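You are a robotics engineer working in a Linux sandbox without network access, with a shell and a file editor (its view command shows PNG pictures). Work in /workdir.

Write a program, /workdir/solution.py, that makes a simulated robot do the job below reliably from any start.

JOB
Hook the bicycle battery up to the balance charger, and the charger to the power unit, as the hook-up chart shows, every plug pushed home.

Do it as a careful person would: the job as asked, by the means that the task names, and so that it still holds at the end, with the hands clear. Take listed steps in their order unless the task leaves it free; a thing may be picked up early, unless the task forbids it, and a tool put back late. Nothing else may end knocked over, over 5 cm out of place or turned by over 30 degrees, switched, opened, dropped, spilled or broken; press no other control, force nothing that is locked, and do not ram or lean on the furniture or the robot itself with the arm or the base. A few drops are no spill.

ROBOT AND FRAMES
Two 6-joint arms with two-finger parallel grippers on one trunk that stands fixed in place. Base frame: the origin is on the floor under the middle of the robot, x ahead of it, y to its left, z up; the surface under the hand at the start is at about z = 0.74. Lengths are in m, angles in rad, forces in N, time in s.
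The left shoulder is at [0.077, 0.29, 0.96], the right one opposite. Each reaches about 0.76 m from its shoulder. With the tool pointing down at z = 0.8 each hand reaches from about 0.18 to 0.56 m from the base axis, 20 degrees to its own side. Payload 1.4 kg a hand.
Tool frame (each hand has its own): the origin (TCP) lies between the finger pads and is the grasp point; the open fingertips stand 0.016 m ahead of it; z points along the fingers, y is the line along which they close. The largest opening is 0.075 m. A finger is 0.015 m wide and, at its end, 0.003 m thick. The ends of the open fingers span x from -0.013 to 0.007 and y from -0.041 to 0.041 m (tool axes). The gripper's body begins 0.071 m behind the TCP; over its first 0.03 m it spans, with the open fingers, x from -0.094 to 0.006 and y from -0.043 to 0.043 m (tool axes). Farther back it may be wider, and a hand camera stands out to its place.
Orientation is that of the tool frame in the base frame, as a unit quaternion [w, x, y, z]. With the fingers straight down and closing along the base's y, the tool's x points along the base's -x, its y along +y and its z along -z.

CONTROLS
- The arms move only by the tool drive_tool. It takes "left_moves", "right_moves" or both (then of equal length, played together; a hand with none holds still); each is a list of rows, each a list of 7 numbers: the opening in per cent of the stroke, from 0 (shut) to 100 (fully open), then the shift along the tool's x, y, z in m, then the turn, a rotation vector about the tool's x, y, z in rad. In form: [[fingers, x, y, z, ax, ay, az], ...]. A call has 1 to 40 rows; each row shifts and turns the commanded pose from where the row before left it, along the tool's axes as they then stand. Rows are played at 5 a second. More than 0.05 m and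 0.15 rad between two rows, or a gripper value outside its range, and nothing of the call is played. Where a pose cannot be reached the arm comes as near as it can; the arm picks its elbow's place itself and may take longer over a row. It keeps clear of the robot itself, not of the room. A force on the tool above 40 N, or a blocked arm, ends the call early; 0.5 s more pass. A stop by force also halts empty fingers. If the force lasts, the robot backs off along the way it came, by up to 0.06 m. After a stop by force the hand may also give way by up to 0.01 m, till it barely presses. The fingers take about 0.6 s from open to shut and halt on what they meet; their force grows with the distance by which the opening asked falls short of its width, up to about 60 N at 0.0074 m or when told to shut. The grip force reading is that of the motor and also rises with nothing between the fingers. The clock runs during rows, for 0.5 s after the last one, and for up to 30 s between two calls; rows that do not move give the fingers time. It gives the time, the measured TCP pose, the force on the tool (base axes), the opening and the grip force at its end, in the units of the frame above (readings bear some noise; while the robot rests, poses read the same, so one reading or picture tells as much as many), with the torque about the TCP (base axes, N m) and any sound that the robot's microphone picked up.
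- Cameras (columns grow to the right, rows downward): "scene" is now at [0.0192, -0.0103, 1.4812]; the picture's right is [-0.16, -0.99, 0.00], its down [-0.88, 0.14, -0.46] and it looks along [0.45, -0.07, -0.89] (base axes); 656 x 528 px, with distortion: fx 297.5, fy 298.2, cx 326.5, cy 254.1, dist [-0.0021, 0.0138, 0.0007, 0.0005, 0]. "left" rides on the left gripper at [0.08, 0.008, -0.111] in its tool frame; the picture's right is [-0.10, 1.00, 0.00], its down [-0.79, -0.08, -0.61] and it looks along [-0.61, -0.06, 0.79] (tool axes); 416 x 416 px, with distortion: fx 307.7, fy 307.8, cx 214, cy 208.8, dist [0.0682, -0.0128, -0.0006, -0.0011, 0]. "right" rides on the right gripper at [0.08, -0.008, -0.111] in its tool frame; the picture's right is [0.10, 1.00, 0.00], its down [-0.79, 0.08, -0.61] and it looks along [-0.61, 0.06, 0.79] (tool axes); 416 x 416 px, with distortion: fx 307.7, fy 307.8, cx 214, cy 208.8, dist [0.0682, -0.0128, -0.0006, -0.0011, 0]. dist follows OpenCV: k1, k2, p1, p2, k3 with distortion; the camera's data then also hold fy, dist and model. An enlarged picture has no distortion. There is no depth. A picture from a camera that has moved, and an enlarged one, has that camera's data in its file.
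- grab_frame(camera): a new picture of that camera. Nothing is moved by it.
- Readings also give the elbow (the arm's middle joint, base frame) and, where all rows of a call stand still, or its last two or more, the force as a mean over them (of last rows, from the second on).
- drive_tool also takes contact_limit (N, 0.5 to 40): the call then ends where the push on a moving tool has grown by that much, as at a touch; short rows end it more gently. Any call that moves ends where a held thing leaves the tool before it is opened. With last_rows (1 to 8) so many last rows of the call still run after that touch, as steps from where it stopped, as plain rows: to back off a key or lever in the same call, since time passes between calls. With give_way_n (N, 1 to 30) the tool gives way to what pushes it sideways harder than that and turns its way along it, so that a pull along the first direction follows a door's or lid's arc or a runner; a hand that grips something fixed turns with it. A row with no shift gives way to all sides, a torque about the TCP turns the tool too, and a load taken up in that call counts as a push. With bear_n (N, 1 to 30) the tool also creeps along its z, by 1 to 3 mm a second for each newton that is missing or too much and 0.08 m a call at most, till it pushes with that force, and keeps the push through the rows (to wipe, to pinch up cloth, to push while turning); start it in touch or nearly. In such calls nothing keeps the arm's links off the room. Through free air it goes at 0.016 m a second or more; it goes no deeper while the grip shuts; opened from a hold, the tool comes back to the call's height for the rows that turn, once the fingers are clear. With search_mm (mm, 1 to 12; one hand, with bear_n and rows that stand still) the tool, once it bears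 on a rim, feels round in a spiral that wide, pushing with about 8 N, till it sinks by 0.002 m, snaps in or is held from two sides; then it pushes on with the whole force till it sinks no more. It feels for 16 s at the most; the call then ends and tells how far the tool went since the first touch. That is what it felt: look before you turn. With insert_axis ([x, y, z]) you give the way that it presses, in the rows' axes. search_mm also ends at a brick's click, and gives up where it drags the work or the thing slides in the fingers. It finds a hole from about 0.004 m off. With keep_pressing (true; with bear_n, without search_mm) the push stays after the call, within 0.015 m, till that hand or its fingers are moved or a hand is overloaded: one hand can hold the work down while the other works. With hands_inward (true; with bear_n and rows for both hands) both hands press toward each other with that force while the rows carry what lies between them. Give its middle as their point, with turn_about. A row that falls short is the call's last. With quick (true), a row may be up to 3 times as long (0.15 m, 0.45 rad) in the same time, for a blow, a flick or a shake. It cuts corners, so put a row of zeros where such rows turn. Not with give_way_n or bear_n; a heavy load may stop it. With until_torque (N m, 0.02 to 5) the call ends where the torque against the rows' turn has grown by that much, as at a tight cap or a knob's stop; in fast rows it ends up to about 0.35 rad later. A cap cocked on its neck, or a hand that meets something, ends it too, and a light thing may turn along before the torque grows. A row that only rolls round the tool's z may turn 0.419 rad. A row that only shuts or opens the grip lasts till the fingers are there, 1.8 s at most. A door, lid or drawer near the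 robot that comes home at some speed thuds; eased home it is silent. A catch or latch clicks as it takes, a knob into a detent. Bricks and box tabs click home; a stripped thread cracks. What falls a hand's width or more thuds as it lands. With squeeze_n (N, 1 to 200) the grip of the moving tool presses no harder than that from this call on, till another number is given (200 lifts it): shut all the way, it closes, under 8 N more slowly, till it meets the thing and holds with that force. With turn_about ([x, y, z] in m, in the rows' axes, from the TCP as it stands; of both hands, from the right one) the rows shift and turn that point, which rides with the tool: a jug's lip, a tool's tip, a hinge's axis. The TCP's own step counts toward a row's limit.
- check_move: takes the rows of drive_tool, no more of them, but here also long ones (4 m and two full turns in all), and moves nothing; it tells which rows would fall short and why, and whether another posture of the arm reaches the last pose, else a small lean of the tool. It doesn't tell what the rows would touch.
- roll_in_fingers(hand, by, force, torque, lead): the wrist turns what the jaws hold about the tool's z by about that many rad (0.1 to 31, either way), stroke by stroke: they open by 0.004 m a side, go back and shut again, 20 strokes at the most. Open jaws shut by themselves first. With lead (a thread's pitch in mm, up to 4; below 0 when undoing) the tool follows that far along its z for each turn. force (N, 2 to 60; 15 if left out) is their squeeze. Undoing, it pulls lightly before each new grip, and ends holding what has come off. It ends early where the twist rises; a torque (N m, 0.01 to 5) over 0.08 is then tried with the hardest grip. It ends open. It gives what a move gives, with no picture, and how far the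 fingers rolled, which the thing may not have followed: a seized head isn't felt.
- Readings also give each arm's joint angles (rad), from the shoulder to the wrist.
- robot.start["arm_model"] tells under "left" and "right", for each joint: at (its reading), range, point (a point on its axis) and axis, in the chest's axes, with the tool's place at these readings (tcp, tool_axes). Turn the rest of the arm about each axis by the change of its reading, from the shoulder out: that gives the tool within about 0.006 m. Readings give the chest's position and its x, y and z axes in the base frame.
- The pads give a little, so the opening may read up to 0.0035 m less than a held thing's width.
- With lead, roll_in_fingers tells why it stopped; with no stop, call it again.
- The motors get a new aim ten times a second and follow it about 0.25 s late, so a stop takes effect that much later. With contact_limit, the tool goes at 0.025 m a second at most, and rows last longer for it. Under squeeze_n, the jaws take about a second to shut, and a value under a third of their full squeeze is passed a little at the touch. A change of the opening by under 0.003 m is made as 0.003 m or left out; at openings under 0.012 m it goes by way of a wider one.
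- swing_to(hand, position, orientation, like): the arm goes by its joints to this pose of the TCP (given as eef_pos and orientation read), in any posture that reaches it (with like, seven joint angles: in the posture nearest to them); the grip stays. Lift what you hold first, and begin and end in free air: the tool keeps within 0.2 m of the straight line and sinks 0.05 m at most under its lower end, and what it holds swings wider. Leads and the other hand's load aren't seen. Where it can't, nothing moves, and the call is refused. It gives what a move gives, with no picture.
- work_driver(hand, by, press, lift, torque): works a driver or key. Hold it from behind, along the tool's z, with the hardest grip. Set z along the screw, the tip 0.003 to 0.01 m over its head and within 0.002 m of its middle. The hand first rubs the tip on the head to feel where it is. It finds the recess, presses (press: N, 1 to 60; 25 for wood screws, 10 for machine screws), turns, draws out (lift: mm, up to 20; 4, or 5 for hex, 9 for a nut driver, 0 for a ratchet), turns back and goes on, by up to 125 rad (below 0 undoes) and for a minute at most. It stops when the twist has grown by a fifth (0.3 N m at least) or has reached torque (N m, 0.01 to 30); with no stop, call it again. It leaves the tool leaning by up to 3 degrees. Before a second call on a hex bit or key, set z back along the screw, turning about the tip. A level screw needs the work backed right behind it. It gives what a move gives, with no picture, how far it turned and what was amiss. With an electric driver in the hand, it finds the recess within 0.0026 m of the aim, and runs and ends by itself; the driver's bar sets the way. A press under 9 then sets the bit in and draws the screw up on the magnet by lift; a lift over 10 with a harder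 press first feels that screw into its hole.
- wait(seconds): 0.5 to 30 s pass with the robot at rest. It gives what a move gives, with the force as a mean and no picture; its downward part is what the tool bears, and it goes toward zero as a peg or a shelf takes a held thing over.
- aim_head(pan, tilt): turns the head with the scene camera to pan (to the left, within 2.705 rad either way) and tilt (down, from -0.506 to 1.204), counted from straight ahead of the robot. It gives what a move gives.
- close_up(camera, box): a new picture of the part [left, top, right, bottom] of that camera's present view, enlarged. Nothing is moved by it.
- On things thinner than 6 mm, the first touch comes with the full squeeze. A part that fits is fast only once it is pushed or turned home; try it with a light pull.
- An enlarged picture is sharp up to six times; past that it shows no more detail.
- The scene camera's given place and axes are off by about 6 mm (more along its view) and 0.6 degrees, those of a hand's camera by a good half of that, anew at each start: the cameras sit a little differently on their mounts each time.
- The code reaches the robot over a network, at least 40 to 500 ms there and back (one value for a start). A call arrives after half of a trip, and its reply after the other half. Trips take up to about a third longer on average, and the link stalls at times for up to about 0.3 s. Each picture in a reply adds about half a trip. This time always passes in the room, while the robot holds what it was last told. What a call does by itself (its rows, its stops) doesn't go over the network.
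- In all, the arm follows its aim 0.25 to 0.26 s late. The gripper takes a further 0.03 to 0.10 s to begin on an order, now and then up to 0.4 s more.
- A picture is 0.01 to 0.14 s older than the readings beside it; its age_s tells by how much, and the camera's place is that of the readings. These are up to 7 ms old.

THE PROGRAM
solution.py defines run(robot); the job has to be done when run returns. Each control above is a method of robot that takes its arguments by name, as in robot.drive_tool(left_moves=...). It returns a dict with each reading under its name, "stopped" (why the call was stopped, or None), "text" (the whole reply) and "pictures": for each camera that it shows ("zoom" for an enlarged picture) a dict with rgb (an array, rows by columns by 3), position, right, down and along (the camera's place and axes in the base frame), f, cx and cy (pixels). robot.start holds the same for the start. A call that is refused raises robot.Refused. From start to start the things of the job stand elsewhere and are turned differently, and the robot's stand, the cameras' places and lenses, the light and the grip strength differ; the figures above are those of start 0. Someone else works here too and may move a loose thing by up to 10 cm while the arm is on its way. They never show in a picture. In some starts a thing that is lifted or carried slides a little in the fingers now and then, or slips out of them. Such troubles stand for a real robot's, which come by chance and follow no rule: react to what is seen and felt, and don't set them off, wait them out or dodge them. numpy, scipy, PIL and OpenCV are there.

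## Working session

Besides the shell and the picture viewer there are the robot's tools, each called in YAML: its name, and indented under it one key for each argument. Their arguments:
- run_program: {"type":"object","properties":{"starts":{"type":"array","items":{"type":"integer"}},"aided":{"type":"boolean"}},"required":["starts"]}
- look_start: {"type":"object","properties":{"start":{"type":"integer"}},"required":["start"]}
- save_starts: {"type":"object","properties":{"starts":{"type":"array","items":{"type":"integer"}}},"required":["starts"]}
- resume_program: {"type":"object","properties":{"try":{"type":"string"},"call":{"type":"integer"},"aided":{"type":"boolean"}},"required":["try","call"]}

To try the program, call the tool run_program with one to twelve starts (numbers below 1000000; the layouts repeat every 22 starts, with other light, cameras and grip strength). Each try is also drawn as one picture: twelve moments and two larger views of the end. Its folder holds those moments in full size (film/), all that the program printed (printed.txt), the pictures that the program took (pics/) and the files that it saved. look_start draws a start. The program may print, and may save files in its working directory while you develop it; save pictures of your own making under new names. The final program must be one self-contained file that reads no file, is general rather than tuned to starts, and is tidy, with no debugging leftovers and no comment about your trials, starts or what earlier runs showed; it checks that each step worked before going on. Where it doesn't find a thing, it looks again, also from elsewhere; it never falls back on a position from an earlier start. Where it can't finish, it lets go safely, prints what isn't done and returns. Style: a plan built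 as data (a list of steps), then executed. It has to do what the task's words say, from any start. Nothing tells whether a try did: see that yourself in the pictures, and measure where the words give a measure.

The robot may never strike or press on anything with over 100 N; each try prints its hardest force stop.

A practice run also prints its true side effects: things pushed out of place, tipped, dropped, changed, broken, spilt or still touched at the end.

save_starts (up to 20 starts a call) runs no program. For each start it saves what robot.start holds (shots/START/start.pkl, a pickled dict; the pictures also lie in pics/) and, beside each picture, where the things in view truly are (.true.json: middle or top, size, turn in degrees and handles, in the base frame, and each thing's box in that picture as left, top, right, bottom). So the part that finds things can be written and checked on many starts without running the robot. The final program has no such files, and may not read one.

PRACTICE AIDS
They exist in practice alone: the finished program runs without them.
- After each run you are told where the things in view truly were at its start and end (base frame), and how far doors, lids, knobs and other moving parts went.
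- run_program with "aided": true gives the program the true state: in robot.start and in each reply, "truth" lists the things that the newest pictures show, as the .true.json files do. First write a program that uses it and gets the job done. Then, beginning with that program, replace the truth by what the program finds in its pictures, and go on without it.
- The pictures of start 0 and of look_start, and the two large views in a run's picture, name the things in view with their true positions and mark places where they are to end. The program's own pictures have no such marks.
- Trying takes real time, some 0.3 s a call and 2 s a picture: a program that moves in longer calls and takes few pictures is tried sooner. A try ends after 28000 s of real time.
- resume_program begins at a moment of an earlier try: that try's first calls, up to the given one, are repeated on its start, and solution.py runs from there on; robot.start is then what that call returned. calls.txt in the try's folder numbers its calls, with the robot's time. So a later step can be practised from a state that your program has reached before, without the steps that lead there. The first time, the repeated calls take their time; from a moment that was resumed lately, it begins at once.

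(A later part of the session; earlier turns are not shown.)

```bash
cd /workdir && sed -n 960,1346p solution.py; grep -il "pop" runs/035_start*/printed.txt runs/035_start*/calls.txt; cp solution.py final_036.py
```

```text
                nearest = tops[:1] if key == self.ends(colour)[0] else tops[-1:]
                same_devices = self.ends(colour)[0][0] == self.ends(other)[0][0]
                yield other, int(same_devices), len(tops), len(tops) - (nearest == [colour])

    def twists(self, key):
        """How often this plug's lead crosses another, where lifting the plug over it undoes a needless crossing."""
        return max((now for other, needed, now, lifted in self.meetings(key)
                    if now > max(needed, lifted) and key == self.end_towards(key[1], other)), default=0)

    def twisted_by(self, key, T):
        """The colours of the leads that a lead will cross needlessly once this plug of it is at a new pose."""
        lead = self.lead_after(key, T)
        return [other for other, needed, _, lifted in self.meetings(key)
                if lifted >= needed and (len(crossings(lead, self.courses[other])) - lifted) % 2]

    def free_places(self, key):
        """Where a plug could be laid clear of the leads, now and later. Gives (cost, pose), best first."""
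        plug, T, far_end = PLUGS[key[1]], self.plugs[key], self.far_end(key)
        others = [colour for colour in PLUGS if colour != key[1]]
        later = np.vstack([bow(*map(self.home, self.ends(colour))) for colour in others]
                          + [self.lead_after(other, self.home(other)) for other in self.loose if other[1] in others])
        now, toll = self.obstacles(key), 20 if self.touching(key) else 0
        middle = self.devices["charger"][1, 3]
        side, may_stray = np.sign(self.socket(key)[1, 3] - middle), self.twists(key) > 1
        outward = np.sign((self.socket(key) - self.socket(self.twin(key)))[1, 3])
        least_span = 150 * MM if self.twin(key) in self.loose and self.twists(self.twin(key)) else 40 * MM

        def cost(place):
            span, width = distance(place, far_end), outward * (place - far_end)[1, 3]
            crowding = 4 * lack(room(now, plug, place), 22 * MM) + 2 * lack(room(later, plug, place), 22 * MM)
            tangling = (sum(4 * lack(space, 20 * MM) for space in self.rooms_after(key, place).values())
                        + 6 * len(self.twisted_by(key, place)))
            bending = 20 * abs(span - np.clip(span, 0.07, 0.22)) + 4 * lack(width, least_span)
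            straying = (0.1 if may_stray else 1) * lack(side * (place[1, 3] - middle), 15 * MM)
            way = 2 * distance(T, place) + 2 * distance(place, self.home(key))
            return crowding + tangling + bending + straying + way + toll * max(distance(T, place) - 40 * MM, 0)

        front = min(self.socket(end)[0, 3] for colour in PLUGS for end in self.ends(colour))
        places = [flat(front - back * MM, T[1, 3] + aside * MM, PLUG_HEIGHT, 0)
                  for back in range(60, 140, 15) for aside in range(-150, 151, 10)]
        return sorted(zip(map(cost, places), places), key=first)

    def clearance(self, tool, gap):
        """How near the hand comes to a device."""
        points = hand_points(gap)
        local = {name: apply(inverse(T) @ tool, points) for name, T in self.devices.items()}
        return min(np.maximum(DEVICES[name].bounds[0] - p, p - DEVICES[name].bounds[1]).max(1).min()
                   for name, p in local.items())

    def on_level(self, pixels, height):
        """The points at this height over the bench that these pixels show."""
        depth = self.view.camera[2, 3] - BENCH - height
        return apply(self.view.camera, np.insert((pixels - self.view.centre) / self.view.focal, 2, 1, -1) * depth)

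    def levelled(self, T, height):
        """Moves a pose along the line of sight to its known height."""
        return flat(*self.on_level(self.view.project(T[:3, 3]), height)[:2], height, yaw_of(T))

    def find_device(self, name, hints):
        """Finds a device and the plugs in its sockets."""
        view, shape = self.view, DEVICES[name].shape
        guesses = [flat(x, y, 0, yaw * DEG) for x in (0.41, 0.52) for y in np.arange(-0.35, 0.5, 0.1)
                   for yaw in range(-28, 29, 7)]
        fits = [view.fit(shape, T, T, spread(8, (0.5, 0.5, 3))) for T in hints]
        for T in hints + [T for _, T in view.search(shape, guesses, 70 * MM, 7)[:5]]:
            T = view.search(shape, [T @ pose(turn=(0, 0, yaw * DEG)) for yaw in range(-8, 9, 2)], 20 * MM, 3)[0][1]
            fits.append(view.fit(shape, T, T, spread(8, (0.5, 0.5, 3))))
        T = max(fits, key=first)[1]
        for _ in range(2):
            share, T = view.fit(self.shape_of(name), T, T, spread(3, (0.5, 0.5, 1)), (3, 2, 1.5))
            self.devices[name] = self.levelled(T, 0)
            for colour in DEVICES[name].sockets:
                self.find_seated((name, colour))
        if share < 0.45:
            raise Trouble(f"the {name} is not to be seen")
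        view.cover(self.shape_of(name), T)

    def find_seated(self, key, yaws=(0,)):
        """Tells whether a plug sits in this socket at one of these angles, and notes how deep."""
        plug, socket = PLUGS[key[1]], self.socket(key)
        guesses = [socket @ pose(turn=(0, 0, yaw * DEG)) @ plug.at_depth(depth)
                   for depth in np.arange(plug.nose, 0, -3 * MM) for yaw in yaws]
        fits = [self.view.fit(plug.shape[1:], T, T, spread((3, 1, 0.1), (0.1, 0.1, 2)), (3, 2, 1.5)) for T in guesses]
        score, T = max([(self.view.likeness(plug.shape[1:], T) * self.view.colouring(plug, T), T) for _, T in fits],
                       key=first)
        depth = offset(socket, T @ plug.tip)[0]
        if score > 0.42 and depth > -2 * MM:
            self.plugs[key], self.depths[key] = T, depth
        return key in self.depths

    def find_loose(self, plug, count):
        """Poses of up to so many plugs of this kind that lie on the bench."""
        guesses = [flat(x, y, PLUG_HEIGHT, yaw * DEG) for x in (0.3, 0.5) for y in np.arange(-0.38, 0.5, 0.21)
                   for yaw in range(0, 360, 10)]
        found = []
        for _ in range(count):
            fits = [self.view.fit(plug.shape, T, T, spread((5, 5, 0.5), (2, 2, 8)), (4, 3, 2, 1.5))[1]
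                    for _, T in self.view.search(plug.shape, guesses, 110 * MM, 3)[:8]]
            score, T = max([(self.view.likeness(plug.shape, T) * self.view.colouring(plug, T), T) for T in fits],
                           key=first)
            if score > self.least:
                found.append(self.levelled(T, PLUG_HEIGHT))
                self.view.cover(plug.shape, T, 2 * MM)
        return found

    def pair_off(self, empty, plugs):
        """Gives each loose plug one of the empty sockets, so that the ways are short."""
        def way(keys):
            return sum(((self.socket(key) - T)[:2, 3] ** 2).sum() for key, T in zip(keys, plugs))

        self.plugs.update(zip(min(itertools.permutations(empty), key=way), plugs))

    def cells(self, points):
        """Where points lie in the maps of the leads' colours."""
        return (self.view.project(points) / 2).round().astype(int).clip(0, np.array(self.marks["red"].shape[::-1]) - 1)

    def mark_leads(self):
        """For each lead a map, half as fine as the view, of where the bench has its colour."""
        rgb = self.view.rgb[::2, ::2]
        bench = cv2.medianBlur(rgb.mean(2).clip(0, 255).astype(np.uint8), 23)
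        dark = rgb.max(2) < 0.62 * bench
        marks = {"red": has_colour(rgb, "red") & ~dark, "black": dark, "yellow": has_colour(rgb, "yellow") & ~dark,
                 "white": (rgb.max(2) < 1.4 * rgb.min(2)) & (rgb.mean(2) > 1.23 * bench)}
        return {colour: mark & (self.view.covered[::2, ::2] == 0) for colour, mark in marks.items()}

    def find_lead(self, colour):
        """Points all over a lead and its plugs."""
        mark = self.marks[colour] & (self.view.covered[::2, ::2] == 0)
        blobs = cv2.connectedComponents(cv2.dilate(np.uint8(mark), np.ones((2, 2))))[1] * mark
        pixels = 2 * np.argwhere((blobs > 0) & (np.bincount(blobs.ravel())[blobs] > 36))[::2, ::-1]
        return np.vstack([self.on_level(pixels, LEAD_HEIGHT)] + [
            apply(T, PLUGS[colour].core * 1.4) for key, T in self.plugs.items() if key[1] == colour])

    def trace(self, colour):
        """Points along a lead, from the front of one plug to that of the other, also where it is hidden."""
        own = self.marks[colour]
        ahead = np.linspace(*AREA[::-1, :1], len(own))
        bare = np.interp(ahead, (0.19, 0.33), (2, 60))      # next to the trunk a lead may be out of sight
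        cost = np.select([own, np.any(list(self.marks.values()), axis=0)], [1, np.minimum(bare, 10)], bare)
        axis = np.linspace((15 * MM, 0, 0), (-18 * MM, 0, 0), 24)
        start, end = [self.cells(apply(self.plugs[key], axis)) for key in self.ends(colour)]
        cells = np.vstack([start, cheapest_way(cv2.GaussianBlur(cost, (0, 0), 0.6), start[-1], end[-1]), end[::-1]])
        return self.on_level(ndimage.gaussian_filter1d(2.0 * cells, 2, axis=0, mode="nearest"), LEAD_HEIGHT)

    def find_tops(self, colour, other):
        """Which lead is on top where one crosses the other, along the first; like ones in a row cancel."""
        def unbroken(lead, step):
            u, v = self.cells(self.courses[lead][max(step - 3, 0):step + 5]).T
            return self.marks[lead][v, u].mean(), lead

        tops = []
        for i, j in crossings(self.courses[colour], self.courses[other]):
            top = max(unbroken(colour, i), unbroken(other, j))[1]
            tops = tops[:-1] if tops[-1:] == [top] else tops + [top]
        return tops


# ---------------------------------------------------------------- the job

# The hook-up chart has each lead join the two sockets of its colour.
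BATTERY_SIDE = [("battery", "yellow"), ("charger", "yellow"), ("battery", "white"), ("charger", "white")]
POWER_SIDE = [("charger", "black"), ("power unit", "black"), ("charger", "red"), ("power unit", "red")]
HEAD_AIMS = [(0.05, 1.0), (0.3, 0.9), (-0.2, 1.1)]
BENCH_PARTS = [(0.44, 0.04, 0.65), (0.44, 0.3, 0.25), (0.44, -0.22, 0.25), (0.38, 0.02, 0.25)]     # x, y, radius
ATTEMPTS = 3            # at each step of the plan
MOVES = 12              # of plugs, in one attempt at connecting leads


class Job:
    def __init__(self, robot):
        self.robot, self.head = robot, Camera(robot, "scene")
        self.hands = {side: Hand(robot, side) for side in PARKING}
        self.head_aim, self.head_place, self.seen = None, None, None
        self.tries, self.pushed_home = collections.Counter(), set()

    def raise_arm(self, side):
        hand = self.hands[side]
        hand.move(hand_pose((*hand.tool[:2, 3], PARKING[side][2, 3]), 0, 15 * DEG), PARKING[side])

    def look(self, wanted=()):
        """Surveys the bench with both hands parked; looks from elsewhere where something is missing."""
        for hand in self.hands.values():
            hand.park()
        for aim, least in zip(HEAD_AIMS, (0.62, 0.55, 0.45)):
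            if aim != self.head_aim:
                self.robot.aim_head(pan=aim[0], tilt=aim[1])
                self.head_aim = aim
                self.head_place = camera_pose(self.robot.grab_frame(camera="scene")["pictures"]["scene"])
                self.head.balance(self.head.view(self.head_place, (0.4, 0.05, BENCH), 0.15))
            views = [self.head.view(self.head_place, (x, y, BENCH), radius) for x, y, radius in BENCH_PARTS]
            try:
                self.seen = Survey(views, least, self.seen)
            except Trouble:
                if aim == HEAD_AIMS[-1]:
                    raise
                continue
            if all(key in self.seen.plugs for key in wanted):
                return

    def calibrate(self, side):
        """Finds where this hand's camera sits, then, from the charger, how its joints read."""
        hand, charger = self.hands[side], DEVICES["charger"]
        device, socket = self.seen.devices["charger"], charger.sockets["red" if side == "left" else "white"]
        hand.opening, mounts = 50 * MM, []
        for x, y in ((-0.13, 0), (-0.13, 0.03), (-0.15, -0.03)):
            hand.move(device @ socket @ hand_pose((x, y, 0.07), 0, 10 * DEG))
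            mounts.append(hand.find_mount())
            if mounts[-1][0] > 0.85:
                break
        share, mount = max(mounts, key=first)
        if share < 0.6:
            raise Trouble("the fingertips are not to be seen")
        hand.mount = mount
        hand.move(device @ socket @ hand_pose((-0.08, 0, 0.06), 0, 32 * DEG))
        hand.correct(device @ inverse(hand.find_device(charger.shape, device, socket, 0.15)) @ hand.tool)
        hand.park()

    def choose_grip(self, key, to_socket):
        """The best hand and grasp for a plug, the room for the fingers, and where it is to be laid, if anywhere."""
        seen, plug, T, home = self.seen, PLUGS[key[1]], self.seen.plugs[key], self.seen.home(key)
        ways = [(0, tilt, 0, home) for tilt in (30, 35, 25, 38, 20) if to_socket]
        if key in seen.loose:
            ways += [(0.4 + 0.2 * rank + share, tilt, shift * MM, place @ pose(turn=(0, 0, share * yaw_of(T))))
                     for rank, (_, place) in enumerate(seen.free_places(key)[:2])
                     for tilt in (30, 38, 15, 0) for shift in (0, 6, 12) for share in (0, 0.5)]
        options = []
        for (extra, tilt, shift, goal), hand in itertools.product(ways, self.hands.values()):
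            kind = (key, hand.side, shift, goal is home)
            space = seen.finger_room(key, shift)
            stretch = max(np.linalg.norm(end[:2, 3] - hand.model["point"][0, :2]) for end in (T, goal))
            cost = extra + 0.3 * lack(space, 10 * MM) + abs(tilt - 31) / 150 + stretch + 0.15 * self.tries[kind]
            options.append((cost, kind, hand, grasp_pose(tilt * DEG, shift), space, goal))
        for cost, kind, hand, grasp, space, goal in sorted(options, key=first):
            start, end = T @ grasp, goal @ grasp
            if (min(seen.clearance(tool, plug.width + 10 * MM) for tool in (start, end)) > 4 * MM
                    and hand.reaches(raised(start, 45 * MM), pose((-16 * MM, 0, -5 * MM)) @ start, end)):
                self.tries[kind] += 1
                return hand, grasp, space, None if goal is home else goal
        raise Trouble(f"no hand can get at the {plug.colour} plug")

    def shift_plug(self, key, to_socket):
        """Takes the plug that is meant for a socket into it, or to a free place."""
        seen, plug = self.seen, PLUGS[key[1]]
        self.tries[key, to_socket] += 1
        hand, grasp, space, place = self.choose_grip(key, to_socket)
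        insertion = Insertion(hand, seen.shape_of(key[0]), seen.devices[key[0]], DEVICES[key[0]].sockets[key[1]])
        was_home = key in self.pushed_home
        self.pushed_home.discard(key)
        if key in seen.loose:
            hand.take(plug, seen.plugs[key], grasp, np.clip(space - 5 * MM, 3 * MM, 6 * MM))
            if place is not None:
                hand.lay(place, over=seen.twists(key) > 0)
                return
            home = self.plug_in(key, insertion)
        else:
            insertion.take_hold(plug, min(seen.depths[key], plug.nose), grasp)
            home = insertion.push_home(PUSHES[:4] if was_home else PUSHES)
        if home:
            self.pushed_home.add(key)
        hand.let_go()

    def plug_in(self, key, insertion):
        """Takes a plug from the bench into its socket. Tells whether it went home."""
        hand = insertion.hand
        hand.carry(insertion.show_place() @ hand.held)
        insertion.look(130 * MM)
        for rise in (0, 0.5 * MM, 1.3 * MM, -1.2 * MM):
            insertion.inspect()
            tool = self.seen.home(key) @ inverse(hand.held)
            if self.seen.clearance(tool, hand.plug.width) < 0 or -tool[2, 2] < np.cos(46 * DEG):
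                raise Trouble(f"the {key[1]} plug sits askew in the fingers")
            if insertion.enter(rise) and insertion.push_home(PUSHES):
                return True
            if not insertion.back_off():
                return False
        raise Trouble(f"the {key[1]} plug does not go in")

    def handles(self, key):
        """The plugs by which the leads that lie on this one can be lifted off it, the nearest first."""
        seen = self.seen
        near = sorted((distance(T, seen.plugs[key]), other) for other, T in seen.loose.items()
                      if other[1] in seen.touching(key) and not seen.touching(other) and not self.tries[other, False])
        return [other for way, other in near if way < 0.125]

    def in_the_way(self, key):
        """The plugs to be laid aside before this one goes to its socket; it may be one of them itself."""
        seen = self.seen
        if key not in seen.loose:
            return []
        crossed = [seen.end_towards(colour, key[1]) for colour in seen.twisted_by(key, seen.home(key))]
        buried = [other for other, space in seen.rooms_after(key, seen.home(key)).items() if space < 14 * MM]
        others = [other for other in crossed + buried if other in seen.loose and self.tries[other, False] < 3]
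        return self.handles(key) + ([key] if seen.touching(key) and not self.tries[key, False] else []) + others

    def untwisting_move(self, key, keys):
        """A twisted plug goes over the other lead; its twin first makes room for it if need be."""
        seen, twin = self.seen, self.seen.twin(key)
        if key in keys and not self.in_the_way(key):
            return key, True
        cramped = seen.twists(key) == 1 and seen.free_places(key)[0][0] > 3
        return twin if cramped and twin in seen.loose and not self.tries[twin, False] else key, False

    def next_move(self, keys):
        """A plug, and whether it goes to its socket. Twists are undone first; then, of these plugs,
        the one with least in its way has its turn."""
        seen = self.seen

        def effort(key):
            room_left = min(seen.rooms_after(key, seen.home(key)).values(), default=1.0)
            return (len(self.in_the_way(key)) + len(seen.touching(key)) + 0.3 * self.tries[key, True]
                    + lack(seen.finger_room(key), 10 * MM) + 0.5 * lack(max(room_left, 14 * MM), 30 * MM)
                    + distance(seen.plugs[key], seen.home(key)))

        for key in seen.loose:
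            if seen.twists(key) and self.tries[key, True] + self.tries[key, False] < 3:
                return self.untwisting_move(key, keys)
        if not keys:
            raise Trouble("a plug is not to be seen")
        key = min(keys, key=effort)
        for other in self.in_the_way(key):
            if seen.touching(other) or distance(seen.free_places(other)[0][1], seen.plugs[other]) > 15 * MM:
                return (self.handles(other) + [other])[0], False
        return key, True

    def undone(self, sockets):
        """Those of these sockets whose plug has not been both pushed home and seen to be so."""
        return [key for key in sockets if not (key in self.pushed_home and self.seen.is_home(key))]

    def connect(self, sockets):
        """Moves plug after plug till the head's camera shows one home in each of these sockets."""
        for _ in range(MOVES):
            keys = self.undone(sockets)
            if not keys:
                return
            if not self.attempt(self.shift_plug, *self.next_move([key for key in keys if key in self.seen.plugs])):
                self.release()
            self.look(sockets)
        if self.undone(sockets):
            raise Trouble("not every plug is home yet")

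    def release(self):
        """Opens the fingers; a plug that is not in a socket is laid down first."""
        for hand in self.hands.values():
            hand.sag = np.zeros(7)
            if hand.plug and hand.gap > 5 * MM and not hand.lodged:
                T = hand.tool @ hand.held
                front = min(device[0, 3] for device in self.seen.devices.values())
                self.attempt(hand.lay, flat(min(T[0, 3], front - 60 * MM), T[1, 3], PLUG_HEIGHT, yaw_of(T)))
            if hand.opening == 0:
                self.attempt(hand.let_go)

    def attempt(self, action, *arguments):
        try:
            action(*arguments)
        except (Trouble, self.robot.Refused) as trouble:
            print(f"{action.__name__}: {trouble}")
            return False
        return True

    def execute(self, plan):
        """Takes the steps in turn, each till it has worked; gives up at one that doesn't."""
        for step in plan:
            for _ in range(ATTEMPTS):
                if self.attempt(*step):
                    break
                self.release()
                self.attempt(self.look)
            else:
                return


def run(robot):
    job = Job(robot)
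    plan = [
        (job.raise_arm, "left"),
        (job.raise_arm, "right"),
        (job.look,),
        (job.calibrate, "left"),
        (job.calibrate, "right"),
        (job.look, BATTERY_SIDE),
        (job.connect, BATTERY_SIDE),
        (job.connect, BATTERY_SIDE + POWER_SIDE[:1]),       # the plug next to the battery's leads
        (job.connect, BATTERY_SIDE + POWER_SIDE),
    ]
    job.execute(plan)
    undone = [f"{colour} lead to the {name}" for name, colour in job.undone(BATTERY_SIDE + POWER_SIDE)]
    print("Not done: " + ", ".join(undone) if undone else "All eight plugs are home.")
```

run_program:
  starts: [176,177,178,179,180,181,182,183,184,185,186,196]

```text
start 176: the program ran to its end; ended at 583 s after 411 calls; force stops 0; side effects: none; picture: runs/036_start176/film.png
truly, at the start (base frame, m): red lead middle [0.287, 0.139, 0.744]; red plug middle [0.371, 0.229, 0.746], turned -66.0 degrees; red plug middle [0.402, 0.144, 0.746], turned -64.0 degrees; black lead middle [0.295, 0.053, 0.745]; black plug middle [0.406, 0.089, 0.746], turned -96.0 degrees; black plug middle [0.403, -0.002, 0.746], turned -97.0 degrees; yellow lead middle [0.347, -0.05, 0.743]; yellow plug middle [0.464, -0.04, 0.746], turned -109.0 degrees; yellow plug middle [0.434, -0.129, 0.746], turned -109.0 degrees; white lead middle [0.345, -0.331, 0.743]; white plug middle [0.447, -0.272, 0.746], turned -83.0 degrees; white plug middle [0.457, -0.365, 0.746], turned -83.0 degrees; grey bicycle battery middle [0.54, -0.241, 0.78], turned -91.0 degrees; blue balance charger middle [0.555, -0.03, 0.761], turned -90.0 degrees; green power unit middle [0.555, 0.225, 0.775], turned -90.0 degrees; teal cell middle [0.315, 0.423, 0.755], turned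 -90.0 degrees
truly, at the end (base frame, m): red lead middle [0.399, 0.149, 0.75]; red plug middle [0.5, 0.253, 0.761], turned -90.0 degrees; red plug middle [0.499, 0.051, 0.761], turned -90.0 degrees; black lead middle [0.398, 0.098, 0.751]; black plug middle [0.5, 0.197, 0.761], turned -90.0 degrees; black plug middle [0.499, -0.003, 0.761], turned -90.0 degrees; yellow lead middle [0.393, -0.131, 0.75]; yellow plug middle [0.497, -0.058, 0.761], turned -90.0 degrees; yellow plug middle [0.496, -0.214, 0.761], turned -93.0 degrees; white lead middle [0.393, -0.19, 0.752]; white plug middle [0.496, -0.112, 0.761], turned -90.0 degrees; white plug middle [0.496, -0.271, 0.761], turned -90.0 degrees; teal cell middle [0.315, 0.423, 0.755], turned -90.0 degrees; teal cell middle [0.315, 0.459, 0.755], turned -90.0 degrees; teal cell middle [0.315, 0.495, 0.755], turned -90.0 degrees; teal cell middle [0.315, 0.531, 0.755], turned -90.0 degrees
All eight plugs are home.

start 177: the program ran to its end; ended at 637 s after 425 calls; force stops 0; side effects: none; picture: runs/036_start177/film.png
truly, at the start (base frame, m): red lead middle [0.305, 0.249, 0.743]; red plug middle [0.419, 0.285, 0.746], turned -96.0 degrees; red plug middle [0.409, 0.191, 0.746], turned -96.0 degrees; black lead middle [0.297, 0.068, 0.743]; black plug middle [0.407, 0.117, 0.746], turned -89.0 degrees; black plug middle [0.408, 0.023, 0.746], turned -89.0 degrees; yellow lead middle [0.274, -0.084, 0.743]; yellow plug middle [0.382, -0.038, 0.746], turned -91.0 degrees; yellow plug middle [0.381, -0.132, 0.746], turned -91.0 degrees; white lead middle [0.347, -0.252, 0.743]; white plug middle [0.451, -0.199, 0.746], turned -87.0 degrees; white plug middle [0.456,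 -0.293, 0.746], turned -87.0 degrees; grey bicycle battery middle [0.554, -0.233, 0.78], turned -88.0 degrees; blue balance charger middle [0.544, -0.018, 0.761], turned -89.0 degrees; green power unit middle [0.555, 0.225, 0.775], turned -90.0 degrees; teal cell middle [0.315, 0.423, 0.755], turned -90.0 degrees
truly, at the end (base frame, m): red lead middle [0.397, 0.16, 0.75]; red plug middle [0.5, 0.253, 0.761], turned -90.0 degrees; red plug middle [0.5, 0.064, 0.761], turned -90.0 degrees; black lead middle [0.397, 0.103, 0.751]; black plug middle [0.5, 0.197, 0.761], turned -90.0 degrees; black plug middle [0.499, 0.01, 0.761], turned -90.0 degrees; yellow lead middle [0.393, -0.122, 0.75]; yellow plug middle [0.497, -0.044, 0.761], turned -90.0 degrees; yellow plug middle [0.497, -0.204, 0.761], turned -90.0 degrees; white lead middle [0.393, -0.179, 0.751]; white plug middle [0.496, -0.098, 0.761], turned -90.0 degrees; white plug middle [0.496, -0.259, 0.761], turned -91.0 degrees; teal cell middle [0.315, 0.423, 0.755], turned -90.0 degrees; teal cell middle [0.315, 0.459, 0.755], turned -90.0 degrees; teal cell middle [0.315, 0.495, 0.755], turned -90.0 degrees; cell rest middle [0.315, 0.495, 0.745], turned -90.0 degrees
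All eight plugs are home.

start 178: the program ran to its end; ended at 807 s after 587 calls; force stops 0; side effects: none; picture: runs/036_start178/film.png
truly, at the start (base frame, m): red lead middle [0.243, 0.167, 0.742]; red plug middle [0.34, 0.237, 0.746], turned -77.0 degrees; red plug middle [0.361, 0.146, 0.746], turned -77.0 degrees; black lead middle [0.318, 0.01, 0.744]; black plug middle [0.4, 0.098, 0.746], turned -66.0 degrees; black plug middle [0.437, 0.012, 0.746], turned -67.0 degrees; yellow lead middle [0.332, -0.08, 0.744]; yellow plug middle [0.45, -0.07, 0.746], turned -107.0 degrees; yellow plug middle [0.419, -0.159, 0.746], turned -110.0 degrees; white lead middle [0.303, -0.293, 0.743]; white plug middle [0.412, -0.249, 0.746], turned -92.0 degrees; white plug middle [0.409, -0.343, 0.746], turned -92.0 degrees; green power unit middle [0.543, 0.211, 0.775], turned -90.0 degrees; blue balance charger middle [0.547, -0.022, 0.761], turned -94.0 degrees; teal cell middle [0.315, 0.423, 0.755], turned -90.0 degrees; teal cell middle [0.315, 0.459, 0.755], turned -90.0 degrees
truly, at the end (base frame, m): red lead middle [0.396, 0.149, 0.751]; red plug middle [0.499, 0.238, 0.761], turned -90.0 degrees; red plug middle [0.499, 0.057, 0.761], turned -90.0 degrees; black lead middle [0.396, 0.091, 0.75]; black plug middle [0.5, 0.182, 0.761], turned -90.0 degrees; black plug middle [0.499, 0.003, 0.761], turned -90.0 degrees; yellow lead middle [0.397, -0.145, 0.75]; yellow plug middle [0.497, -0.051, 0.761], turned -90.0 degrees; yellow plug middle [0.497, -0.241, 0.761], turned -90.0 degrees; white lead middle [0.397, -0.2, 0.751]; white plug middle [0.496, -0.105, 0.761], turned -90.0 degrees; white plug middle [0.496, -0.297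, 0.761], turned -92.0 degrees; teal cell middle [0.315, 0.423, 0.755], turned -90.0 degrees; teal cell middle [0.315, 0.459, 0.755], turned -90.0 degrees; teal cell middle [0.315, 0.495, 0.755], turned -90.0 degrees; teal cell middle [0.315, 0.531, 0.755], turned -90.0 degrees
All eight plugs are home.

start 179: the program ran to its end; ended at 768 s after 460 calls; force stops 0; side effects: none; picture: runs/036_start179/film.png
truly, at the start (base frame, m): red lead middle [0.235, 0.172, 0.741]; red plug middle [0.32, 0.256, 0.746], turned -69.0 degrees; red plug middle [0.355, 0.168, 0.746], turned -69.0 degrees; black lead middle [0.308, 0.19, 0.744]; black plug middle [0.43, 0.193, 0.746], turned -113.0 degrees; black plug middle [0.393, 0.107, 0.746], turned -113.0 degrees; yellow lead middle [0.347, -0.05, 0.747]; yellow plug middle [0.424, 0.035, 0.746], turned -65.0 degrees; yellow plug middle [0.463, -0.051, 0.746], turned -65.0 degrees; white lead middle [0.253, -0.065, 0.742]; white plug middle [0.354, -0.005, 0.746], turned -83.0 degrees; white plug middle [0.365, -0.099, 0.746], turned -83.0 degrees; blue balance charger middle [0.551, 0.072, 0.761], turned -88.0 degrees; grey bicycle battery middle [0.547, -0.177, 0.78], turned -89.0 degrees; green power unit middle [0.544, 0.331, 0.775], turned -86.0 degrees; teal cell middle [0.315, 0.523, 0.755], turned -90.0 degrees
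truly, at the end (base frame, m): red lead middle [0.4, 0.255, 0.75]; red plug middle [0.499, 0.362, 0.761], turned -90.0 degrees; red plug middle [0.499, 0.154, 0.761], turned -90.0 degrees; black lead middle [0.399, 0.202, 0.752]; black plug middle [0.499, 0.305, 0.761], turned -90.0 degrees; black plug middle [0.499, 0.1, 0.761], turned -90.0 degrees; yellow lead middle [0.398, -0.054, 0.753]; yellow plug middle [0.497, 0.046, 0.761], turned -90.0 degrees; yellow plug middle [0.497, -0.149, 0.761], turned -90.0 degrees; white lead middle [0.398, -0.104, 0.751]; white plug middle [0.496, -0.008, 0.761], turned -90.0 degrees; white plug middle [0.496, -0.205, 0.761], turned -91.0 degrees; teal cell middle [0.315, 0.523, 0.755], turned -90.0 degrees; teal cell middle [0.315, 0.559, 0.755], turned -90.0 degrees; teal cell middle [0.315, 0.595, 0.755], turned -90.0 degrees; cell rest middle [0.315, 0.595, 0.745], turned -90.0 degrees
All eight plugs are home.

start 180: the program ran to its end; ended at 717 s after 438 calls; force stops 0; side effects: none; picture: runs/036_start180/film.png
truly, at the start (base frame, m): red lead middle [0.316, 0.302, 0.743]; red plug middle [0.434, 0.278, 0.746], turned -125.0 degrees; red plug middle [0.381, 0.201, 0.746], turned -124.0 degrees; black lead middle [0.346, 0.077, 0.746]; black plug middle [0.443, 0.145, 0.746], turned -80.0 degrees; black plug middle [0.46, 0.052, 0.746], turned -80.0 degrees; yellow lead middle [0.338, -0.069, 0.743]; yellow plug middle [0.395, 0.034, 0.746], turned -52.0 degrees; yellow plug middle [0.452, -0.04, 0.746], turned -52.0 degrees; white lead middle [0.279, -0.274, 0.743]; white plug middle [0.393, -0.248, 0.746], turned -101.0 degrees; white plug middle [0.376, -0.34, 0.746],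 turned -101.0 degrees; teal cell middle [0.315, 0.459, 0.755], turned -90.0 degrees; teal cell middle [0.315, 0.423, 0.755], turned -90.0 degrees; teal cell middle [0.315, 0.495, 0.755], turned -90.0 degrees; teal cell middle [0.315, 0.531, 0.755], turned -90.0 degrees
truly, at the end (base frame, m): red lead middle [0.402, 0.16, 0.75]; red plug middle [0.5, 0.268, 0.761], turned -90.0 degrees; red plug middle [0.5, 0.051, 0.761], turned -90.0 degrees; black lead middle [0.403, 0.101, 0.753]; black plug middle [0.5, 0.212, 0.761], turned -90.0 degrees; black plug middle [0.499, -0.003, 0.761], turned -90.0 degrees; yellow lead middle [0.402, -0.168, 0.751]; yellow plug middle [0.497, -0.057, 0.761], turned -90.0 degrees; yellow plug middle [0.497, -0.279, 0.761], turned -90.0 degrees; white lead middle [0.402, -0.223, 0.749]; white plug middle [0.496, -0.111, 0.761], turned -90.0 degrees; white plug middle [0.496, -0.334, 0.761], turned -92.0 degrees; teal cell middle [0.315, 0.423, 0.755], turned -90.0 degrees; teal cell middle [0.315, 0.459, 0.755], turned -90.0 degrees; teal cell middle [0.315, 0.495, 0.755], turned -90.0 degrees; cell rest middle [0.315, 0.495, 0.745], turned -90.0 degrees
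All eight plugs are home.

start 181: the program ran to its end; ended at 635 s after 423 calls; force stops 0; side effects: none; picture: runs/036_start181/film.png
truly, at the start (base frame, m): red lead middle [0.307, 0.231, 0.744]; red plug middle [0.422, 0.264, 0.746], turned -97.0 degrees; red plug middle [0.411, 0.171, 0.746], turned -97.0 degrees; black lead middle [0.379, 0.165, 0.743]; black plug middle [0.496, 0.191, 0.746], turned -101.0 degrees; black plug middle [0.478, 0.098, 0.746], turned -101.0 degrees; yellow lead middle [0.376, -0.027, 0.743]; yellow plug middle [0.491, -0.001, 0.746], turned -101.0 degrees; yellow plug middle [0.473, -0.094, 0.746], turned -101.0 degrees; white lead middle [0.277, -0.204, 0.741]; white plug middle [0.386, -0.161, 0.746], turned -92.0 degrees; white plug middle [0.383, -0.255, 0.746], turned -92.0 degrees; green power unit middle [0.598, 0.246, 0.775], turned -89.0 degrees; blue balance charger middle [0.601, 0.029, 0.761], turned -92.0 degrees; teal cell middle [0.365, 0.473, 0.755], turned -90.0 degrees; grey bicycle battery middle [0.594, -0.222, 0.78], turned -84.0 degrees
truly, at the end (base frame, m): red lead middle [0.445, 0.193, 0.751]; red plug middle [0.55, 0.276, 0.761], turned -90.0 degrees; red plug middle [0.55, 0.107, 0.761], turned -90.0 degrees; black lead middle [0.444, 0.134, 0.75]; black plug middle [0.55, 0.22, 0.761], turned -90.0 degrees; black plug middle [0.549, 0.053, 0.761], turned -90.0 degrees; yellow lead middle [0.446, -0.093, 0.751]; yellow plug middle [0.547, -0.001, 0.761], turned -90.0 degrees; yellow plug middle [0.546, -0.187, 0.761], turned -91.0 degrees; white lead middle [0.446, -0.151, 0.75]; white plug middle [0.546, -0.055, 0.761], turned -90.0 degrees; white plug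 middle [0.545, -0.243, 0.761], turned -92.0 degrees; teal cell middle [0.365, 0.473, 0.755], turned -90.0 degrees; teal cell middle [0.365, 0.509, 0.755], turned -90.0 degrees; teal cell middle [0.365, 0.545, 0.755], turned -90.0 degrees; cell rest middle [0.365, 0.545, 0.745], turned -90.0 degrees
All eight plugs are home.

start 182: the program ran to its end; ended at 575 s after 449 calls; force stops 0; side effects: none; picture: runs/036_start182/film.png
truly, at the start (base frame, m): red lead middle [0.377, 0.138, 0.743]; red plug middle [0.491, 0.178, 0.746], turned -94.0 degrees; red plug middle [0.484, 0.084, 0.746], turned -94.0 degrees; black lead middle [0.338, 0.008, 0.743]; black plug middle [0.407, 0.106, 0.746], turned -58.0 degrees; black plug middle [0.457, 0.026, 0.746], turned -58.0 degrees; yellow lead middle [0.392, -0.088, 0.744]; yellow plug middle [0.491, -0.023, 0.746], turned -79.0 degrees; yellow plug middle [0.505, -0.116, 0.746], turned -82.0 degrees; white lead middle [0.385, -0.121, 0.743]; white plug middle [0.491, -0.071, 0.746], turned -87.0 degrees; white plug middle [0.494, -0.165, 0.746], turned -88.0 degrees; grey bicycle battery middle [0.592, -0.225, 0.78], turned -97.0 degrees; blue balance charger middle [0.597, 0.019, 0.761], turned -88.0 degrees; green power unit middle [0.605, 0.276, 0.775], turned -89.0 degrees; teal cell middle [0.365, 0.473, 0.755], turned -90.0 degrees
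truly, at the end (base frame, m): red lead middle [0.449, 0.203, 0.751]; red plug middle [0.55, 0.304, 0.761], turned -90.0 degrees; red plug middle [0.55, 0.101, 0.761], turned -91.0 degrees; black lead middle [0.449, 0.147, 0.75]; black plug middle [0.55, 0.248, 0.761], turned -90.0 degrees; black plug middle [0.549, 0.047, 0.761], turned -90.0 degrees; yellow lead middle [0.448, -0.105, 0.751]; yellow plug middle [0.547, -0.007, 0.761], turned -90.0 degrees; yellow plug middle [0.547, -0.203, 0.761], turned -90.0 degrees; white lead middle [0.448, -0.158, 0.75]; white plug middle [0.546, -0.061, 0.761], turned -90.0 degrees; white plug middle [0.546, -0.259, 0.761], turned -92.0 degrees; teal cell middle [0.365, 0.473, 0.755], turned -90.0 degrees; teal cell middle [0.365, 0.509, 0.755], turned -90.0 degrees; teal cell middle [0.365, 0.545, 0.755], turned -90.0 degrees; cell rest middle [0.365, 0.545, 0.745], turned -90.0 degrees
All eight plugs are home.

start 183: the program ran to its end; ended at 700 s after 478 calls; force stops 0; side effects: none; picture: runs/036_start183/film.png
truly, at the start (base frame, m): red lead middle [0.358, 0.206, 0.743]; red plug middle [0.443, 0.29, 0.746], turned -69.0 degrees; red plug middle [0.477, 0.203, 0.746], turned -69.0 degrees; black lead middle [0.392, 0.043, 0.743]; black plug middle [0.497, 0.099, 0.746], turned -85.0 degrees; black plug middle [0.506, 0.006, 0.746], turned -85.0 degrees; yellow lead middle [0.323, -0.01, 0.744]; yellow plug middle [0.437, 0.021, 0.746], turned -98.0 degrees; yellow plug middle [0.423, -0.072, 0.746], turned -98.0 degrees; white lead middle [0.387, -0.253, 0.743]; white plug middle [0.491, -0.199, 0.746], turned -86.0 degrees; white plug middle [0.498, -0.293, 0.746], turned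 -86.0 degrees; grey bicycle battery middle [0.598, -0.184, 0.78], turned -95.0 degrees; green power unit middle [0.597, 0.241, 0.775], turned -85.0 degrees; blue balance charger middle [0.597, 0.031, 0.761], turned -91.0 degrees; teal cell middle [0.365, 0.473, 0.755], turned -90.0 degrees
truly, at the end (base frame, m): red lead middle [0.444, 0.194, 0.751]; red plug middle [0.549, 0.273, 0.761], turned -90.0 degrees; red plug middle [0.549, 0.112, 0.761], turned -90.0 degrees; black lead middle [0.444, 0.135, 0.75]; black plug middle [0.549, 0.217, 0.761], turned -90.0 degrees; black plug middle [0.549, 0.058, 0.761], turned -90.0 degrees; yellow lead middle [0.444, -0.076, 0.75]; yellow plug middle [0.547, 0.004, 0.761], turned -90.0 degrees; yellow plug middle [0.547, -0.161, 0.761], turned -91.0 degrees; white lead middle [0.444, -0.133, 0.752]; white plug middle [0.546, -0.05, 0.761], turned -90.0 degrees; white plug middle [0.546, -0.217, 0.761], turned -90.0 degrees; teal cell middle [0.365, 0.473, 0.755], turned -90.0 degrees; teal cell middle [0.365, 0.509, 0.755], turned -90.0 degrees; teal cell middle [0.365, 0.545, 0.755], turned -90.0 degrees; cell rest middle [0.365, 0.545, 0.745], turned -90.0 degrees
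All eight plugs are home.

start 184: the program ran to its end; ended at 658 s after 430 calls; force stops 0; side effects: none; picture: runs/036_start184/film.png
truly, at the start (base frame, m): red lead middle [0.35, 0.187, 0.743]; red plug middle [0.448, 0.257, 0.746], turned -77.0 degrees; red plug middle [0.468, 0.166, 0.746], turned -77.0 degrees; black lead middle [0.4, 0.029, 0.743]; black plug middle [0.505, 0.086, 0.746], turned -85.0 degrees; black plug middle [0.514, -0.008, 0.746], turned -85.0 degrees; yellow lead middle [0.354, -0.116, 0.743]; yellow plug middle [0.462, -0.069, 0.746], turned -90.0 degrees; yellow plug middle [0.462, -0.163, 0.746], turned -90.0 degrees; white lead middle [0.396, -0.278, 0.743]; white plug middle [0.499, -0.223, 0.746], turned -86.0 degrees; green power unit middle [0.596, 0.191, 0.775], turned -88.0 degrees; teal cell middle [0.365, 0.423, 0.755], turned -90.0 degrees; blue balance charger middle [0.605, -0.03, 0.761], turned -90.0 degrees; grey bicycle battery middle [0.595, -0.263, 0.78], turned -93.0 degrees; teal cell middle [0.365, 0.459, 0.755], turned -90.0 degrees
truly, at the end (base frame, m): red lead middle [0.445, 0.137, 0.751]; red plug middle [0.55, 0.221, 0.761], turned -90.0 degrees; red plug middle [0.549, 0.051, 0.761], turned -90.0 degrees; black lead middle [0.444, 0.078, 0.749]; black plug middle [0.55, 0.165, 0.761], turned -90.0 degrees; black plug middle [0.549, -0.003, 0.761], turned -90.0 degrees; yellow lead middle [0.446, -0.148, 0.75]; yellow plug middle [0.547, -0.057, 0.761], turned -90.0 degrees; yellow plug middle [0.547, -0.238, 0.761], turned -90.0 degrees; white lead middle [0.446, -0.202, 0.751]; white plug middle [0.546, -0.111, 0.761], turned -90.0 degrees; white plug middle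 [0.546, -0.294, 0.761], turned -91.0 degrees; teal cell middle [0.365, 0.423, 0.755], turned -90.0 degrees; teal cell middle [0.365, 0.459, 0.755], turned -90.0 degrees; teal cell middle [0.365, 0.495, 0.755], turned -90.0 degrees; cell rest middle [0.365, 0.495, 0.745], turned -90.0 degrees
All eight plugs are home.

start 185: the program ran to its end; ended at 902 s after 525 calls; force stops 0; side effects: none; picture: runs/036_start185/film.png
truly, at the start (base frame, m): red lead middle [0.234, 0.196, 0.741]; red plug middle [0.323, 0.277, 0.746], turned -71.0 degrees; red plug middle [0.354, 0.188, 0.746], turned -71.0 degrees; black lead middle [0.335, 0.128, 0.743]; black plug middle [0.451, 0.171, 0.746], turned -98.0 degrees; black plug middle [0.438, 0.078, 0.746], turned -98.0 degrees; yellow lead middle [0.313, -0.102, 0.743]; yellow plug middle [0.408, -0.036, 0.746], turned -87.0 degrees; yellow plug middle [0.428, -0.128, 0.746], turned -79.0 degrees; white lead middle [0.273, -0.115, 0.744]; white plug middle [0.386, -0.084, 0.746], turned -98.0 degrees; white plug middle [0.372, -0.177, 0.746], turned -99.0 degrees; green power unit middle [0.551, 0.275, 0.775], turned -93.0 degrees; grey bicycle battery middle [0.544, -0.194, 0.78], turned -84.0 degrees; blue balance charger middle [0.545, 0.015, 0.761], turned -92.0 degrees; teal cell middle [0.315, 0.473, 0.755], turned -90.0 degrees
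truly, at the end (base frame, m): red lead middle [0.4, 0.199, 0.75]; red plug middle [0.5, 0.3, 0.761], turned -90.0 degrees; red plug middle [0.499, 0.094, 0.761], turned -91.0 degrees; black lead middle [0.4, 0.135, 0.751]; black plug middle [0.5, 0.244, 0.761], turned -90.0 degrees; black plug middle [0.499, 0.04, 0.761], turned -90.0 degrees; yellow lead middle [0.393, -0.095, 0.75]; yellow plug middle [0.497, -0.015, 0.761], turned -90.0 degrees; yellow plug middle [0.497, -0.162, 0.761], turned -90.0 degrees; white lead middle [0.392, -0.142, 0.751]; white plug middle [0.496, -0.068, 0.761], turned -90.0 degrees; white plug middle [0.496, -0.218, 0.761], turned -90.0 degrees; teal cell middle [0.315, 0.473, 0.755], turned -90.0 degrees; teal cell middle [0.315, 0.509, 0.755], turned -90.0 degrees; teal cell middle [0.315, 0.545, 0.755], turned -90.0 degrees; cell rest middle [0.315, 0.545, 0.745], turned -90.0 degrees
shift_plug: stopped in row 6 (right hand): the held thing left the tool; the commanded pose is now the measured one
All eight plugs are home.

start 186: the program ran to its end; ended at 751 s after 460 calls; force stops 0; side effects: none; picture: runs/036_start186/film.png
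truly, at the start (base frame, m): red lead middle [0.255, 0.256, 0.743]; red plug middle [0.374, 0.238, 0.746], turned -122.0 degrees; red plug middle [0.324, 0.158, 0.746], turned -122.0 degrees; black lead middle [0.24, 0.056, 0.743]; black plug middle [0.346, 0.111, 0.746], turned -86.0 degrees; black plug middle [0.353, 0.017, 0.746], turned -86.0 degrees; yellow lead middle [0.264, -0.107, 0.747]; yellow plug middle [0.358, -0.044, 0.746], turned -95.0 degrees; yellow plug middle [0.349, -0.138, 0.746], turned -95.0 degrees; white lead middle [0.231, -0.222, 0.743]; white plug middle [0.295, -0.124, 0.746], turned -56.0 degrees; white plug middle [0.347, -0.202, 0.746], turned -56.0 degrees; grey bicycle battery middle [0.496, -0.238, 0.78], turned -91.0 degrees; blue balance charger middle [0.505, -0.03, 0.761], turned -90.0 degrees; green power unit middle [0.498, 0.223, 0.775], turned -92.0 degrees; teal cell middle [0.265, 0.423, 0.755], turned -90.0 degrees
truly, at the end (base frame, m): red lead middle [0.348, 0.151, 0.75]; red plug middle [0.449, 0.249, 0.761], turned -90.0 degrees; red plug middle [0.449, 0.051, 0.761], turned -90.0 degrees; black lead middle [0.348, 0.094, 0.749]; black plug middle [0.45, 0.193, 0.761], turned -90.0 degrees; black plug middle [0.449, -0.003, 0.761], turned -90.0 degrees; yellow lead middle [0.361, -0.159, 0.754]; yellow plug middle [0.447, -0.057, 0.761], turned -90.0 degrees; yellow plug middle [0.447, -0.212, 0.761], turned -90.0 degrees; white lead middle [0.343, -0.188, 0.75]; white plug middle [0.446, -0.111, 0.761], turned -90.0 degrees; white plug middle [0.446, -0.268, 0.761], turned -91.0 degrees; teal cell middle [0.265, 0.423, 0.755], turned -90.0 degrees; teal cell middle [0.265, 0.459, 0.755], turned -90.0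 degrees; teal cell middle [0.265, 0.495, 0.755], turned -90.0 degrees; teal cell middle [0.265, 0.531, 0.755], turned -90.0 degrees
All eight plugs are home.

start 196: the program ran to its end; ended at 497 s after 382 calls; force stops 0; side effects: none; picture: runs/036_start196/film.png
truly, at the start (base frame, m): red lead middle [0.321, 0.218, 0.743]; red plug middle [0.438, 0.243, 0.746], turned -101.0 degrees; red plug middle [0.42, 0.151, 0.746], turned -101.0 degrees; black lead middle [0.404, 0.047, 0.743]; black plug middle [0.512, 0.098, 0.746], turned -88.0 degrees; black plug middle [0.516, 0.004, 0.746], turned -88.0 degrees; yellow lead middle [0.384, -0.09, 0.743]; yellow plug middle [0.5, -0.067, 0.746], turned -103.0 degrees; yellow plug middle [0.479, -0.159, 0.746], turned -103.0 degrees; white lead middle [0.332, -0.313, 0.743]; white plug middle [0.417, -0.233, 0.746], turned -70.0 degrees; white plug middle [0.449, -0.321, 0.746], turned -70.0 degrees; green power unit middle [0.597, 0.211, 0.775], turned -89.0 degrees; teal cell middle [0.365, 0.423, 0.755], turned -90.0 degrees; teal cell middle [0.365, 0.459, 0.755], turned -90.0 degrees; grey bicycle battery middle [0.595, -0.257, 0.78], turned -96.0 degrees
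truly, at the end (base frame, m): red lead middle [0.447, 0.147, 0.751]; red plug middle [0.55, 0.24, 0.761], turned -90.0 degrees; red plug middle [0.55, 0.051, 0.761], turned -90.0 degrees; black lead middle [0.447, 0.089, 0.75]; black plug middle [0.55, 0.184, 0.761], turned -90.0 degrees; black plug middle [0.549, -0.003, 0.761], turned -90.0 degrees; yellow lead middle [0.445, -0.145, 0.75]; yellow plug middle [0.547, -0.057, 0.761], turned -90.0 degrees; yellow plug middle [0.547, -0.235, 0.761], turned -90.0 degrees; white lead middle [0.445, -0.201, 0.751]; white plug middle [0.546, -0.111, 0.761], turned -90.0 degrees; white plug middle [0.546, -0.291, 0.761], turned -91.0 degrees; teal cell middle [0.365, 0.423, 0.755], turned -90.0 degrees; teal cell middle [0.365, 0.459, 0.755], turned -90.0 degrees; teal cell middle [0.365, 0.495, 0.755], turned -90.0 degrees; teal cell middle [0.365, 0.531, 0.755], turned -90.0 degrees
All eight plugs are home.
```

```bash
cd /workdir; cat last.py; echo ----; cat fs.py; echo ----; cat hp.py; ls runs/036_start185 runs/036_start185/film; grep -n "left the tool" runs/036_start185/calls.txt | cut -c1-300; for s in 176 177 178 179 180 181 182 183 184 185 186 196; do echo $s snaps $(grep -c snap runs/036_start$s/calls.txt) pops $(grep -c "pop" runs/036_start$s/calls.txt) thud $(grep -c thud runs/036_start$s/calls.txt); done; head -5 runs/036_start185/calls.txt | cut -c1-300
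```

```text
"""python3 last.py 024  -> last survey of each run"""
import re,glob
from dev import *
ims=[]
for d in sorted([d for a in sys.argv[1:] for d in glob.glob(f'runs/{a}*')],key=lambda d:int(d.split('start')[1])):
    L=pickle.load(open(d+'/log.pkl','rb'));e=[e for e in L if e[0]=='img' and 'survey' in e[2]][-1]
    im=cv2.imdecode(e[3],1)[:,:,::-1][270:760,270:1420].copy();cv2.putText(im,d[5:],(5,480),0,1.2,(255,255,0),2);ims.append(im)
mont(ims,3,w=660)
----
"""python3 fs.py run from to [step]: head views of a try, from its pictures"""
from lib import *
run=sys.argv[1].replace('_','_start');ims=[]
for n,v in surveys(run):
    if int(sys.argv[2])<=n<=int(sys.argv[3]):
        P=plan_view(v);u,w=P.project(np.array([.50,.0,.74])).astype(int)
        im=np.clip(P.rgb*1.3,0,255).astype(np.uint8)[w:w+470,u:u+520].copy();cv2.putText(im,str(n),(5,460),0,1.1,(0,255,255),2);ims.append(im)
print(len(ims));mont(ims[::int(sys.argv[4]) if sys.argv[4:] else 1],6,w=310)
----
"""python3 hp.py run from:to ...: hand pictures of a try"""
from lib import *
run=sys.argv[1].replace('_','_start');ims=[]
for a in sys.argv[2:]:
    lo,hi=map(int,a.split(':'))
    for n in picmap(run):
        if lo<=n<=hi:
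            p=loadpic(run,n)
            if p['position'][2]<1.3:
                im=bright(p['rgb']).copy();cv2.putText(im,str(n),(5,30),0,1,(0,255,255),2);ims.append(im)
print(len(ims));mont(ims,7,w=260)
runs/036_start185:
calls.txt
film
film.png
pics
printed.txt
solution.py

runs/036_start185/film:
00_0s.png
01_44s.png
02_71s.png
03_110s.png
04_152s.png
05_218s.png
06_273s.png
07_384s.png
08_484s.png
09_667s.png
10_779s.png
11_902s.png
176 snaps 0 pops 0 thud 0
177 snaps 0 pops 0 thud 0
178 snaps 0 pops 0 thud 0
179 snaps 0 pops 0 thud 0
180 snaps 0 pops 0 thud 0
181 snaps 0 pops 0 thud 0
182 snaps 0 pops 0 thud 0
183 snaps 0 pops 0 thud 0
184 snaps 0 pops 0 thud 0
185 snaps 0 pops 0 thud 0
186 snaps 0 pops 0 thud 0
196 snaps 0 pops 0 thud 0
1 3.6 s drive_tool
2 6.9 s drive_tool
3 8.4 s aim_head
4 8.8 s grab_frame
5 9.5 s close_up
```

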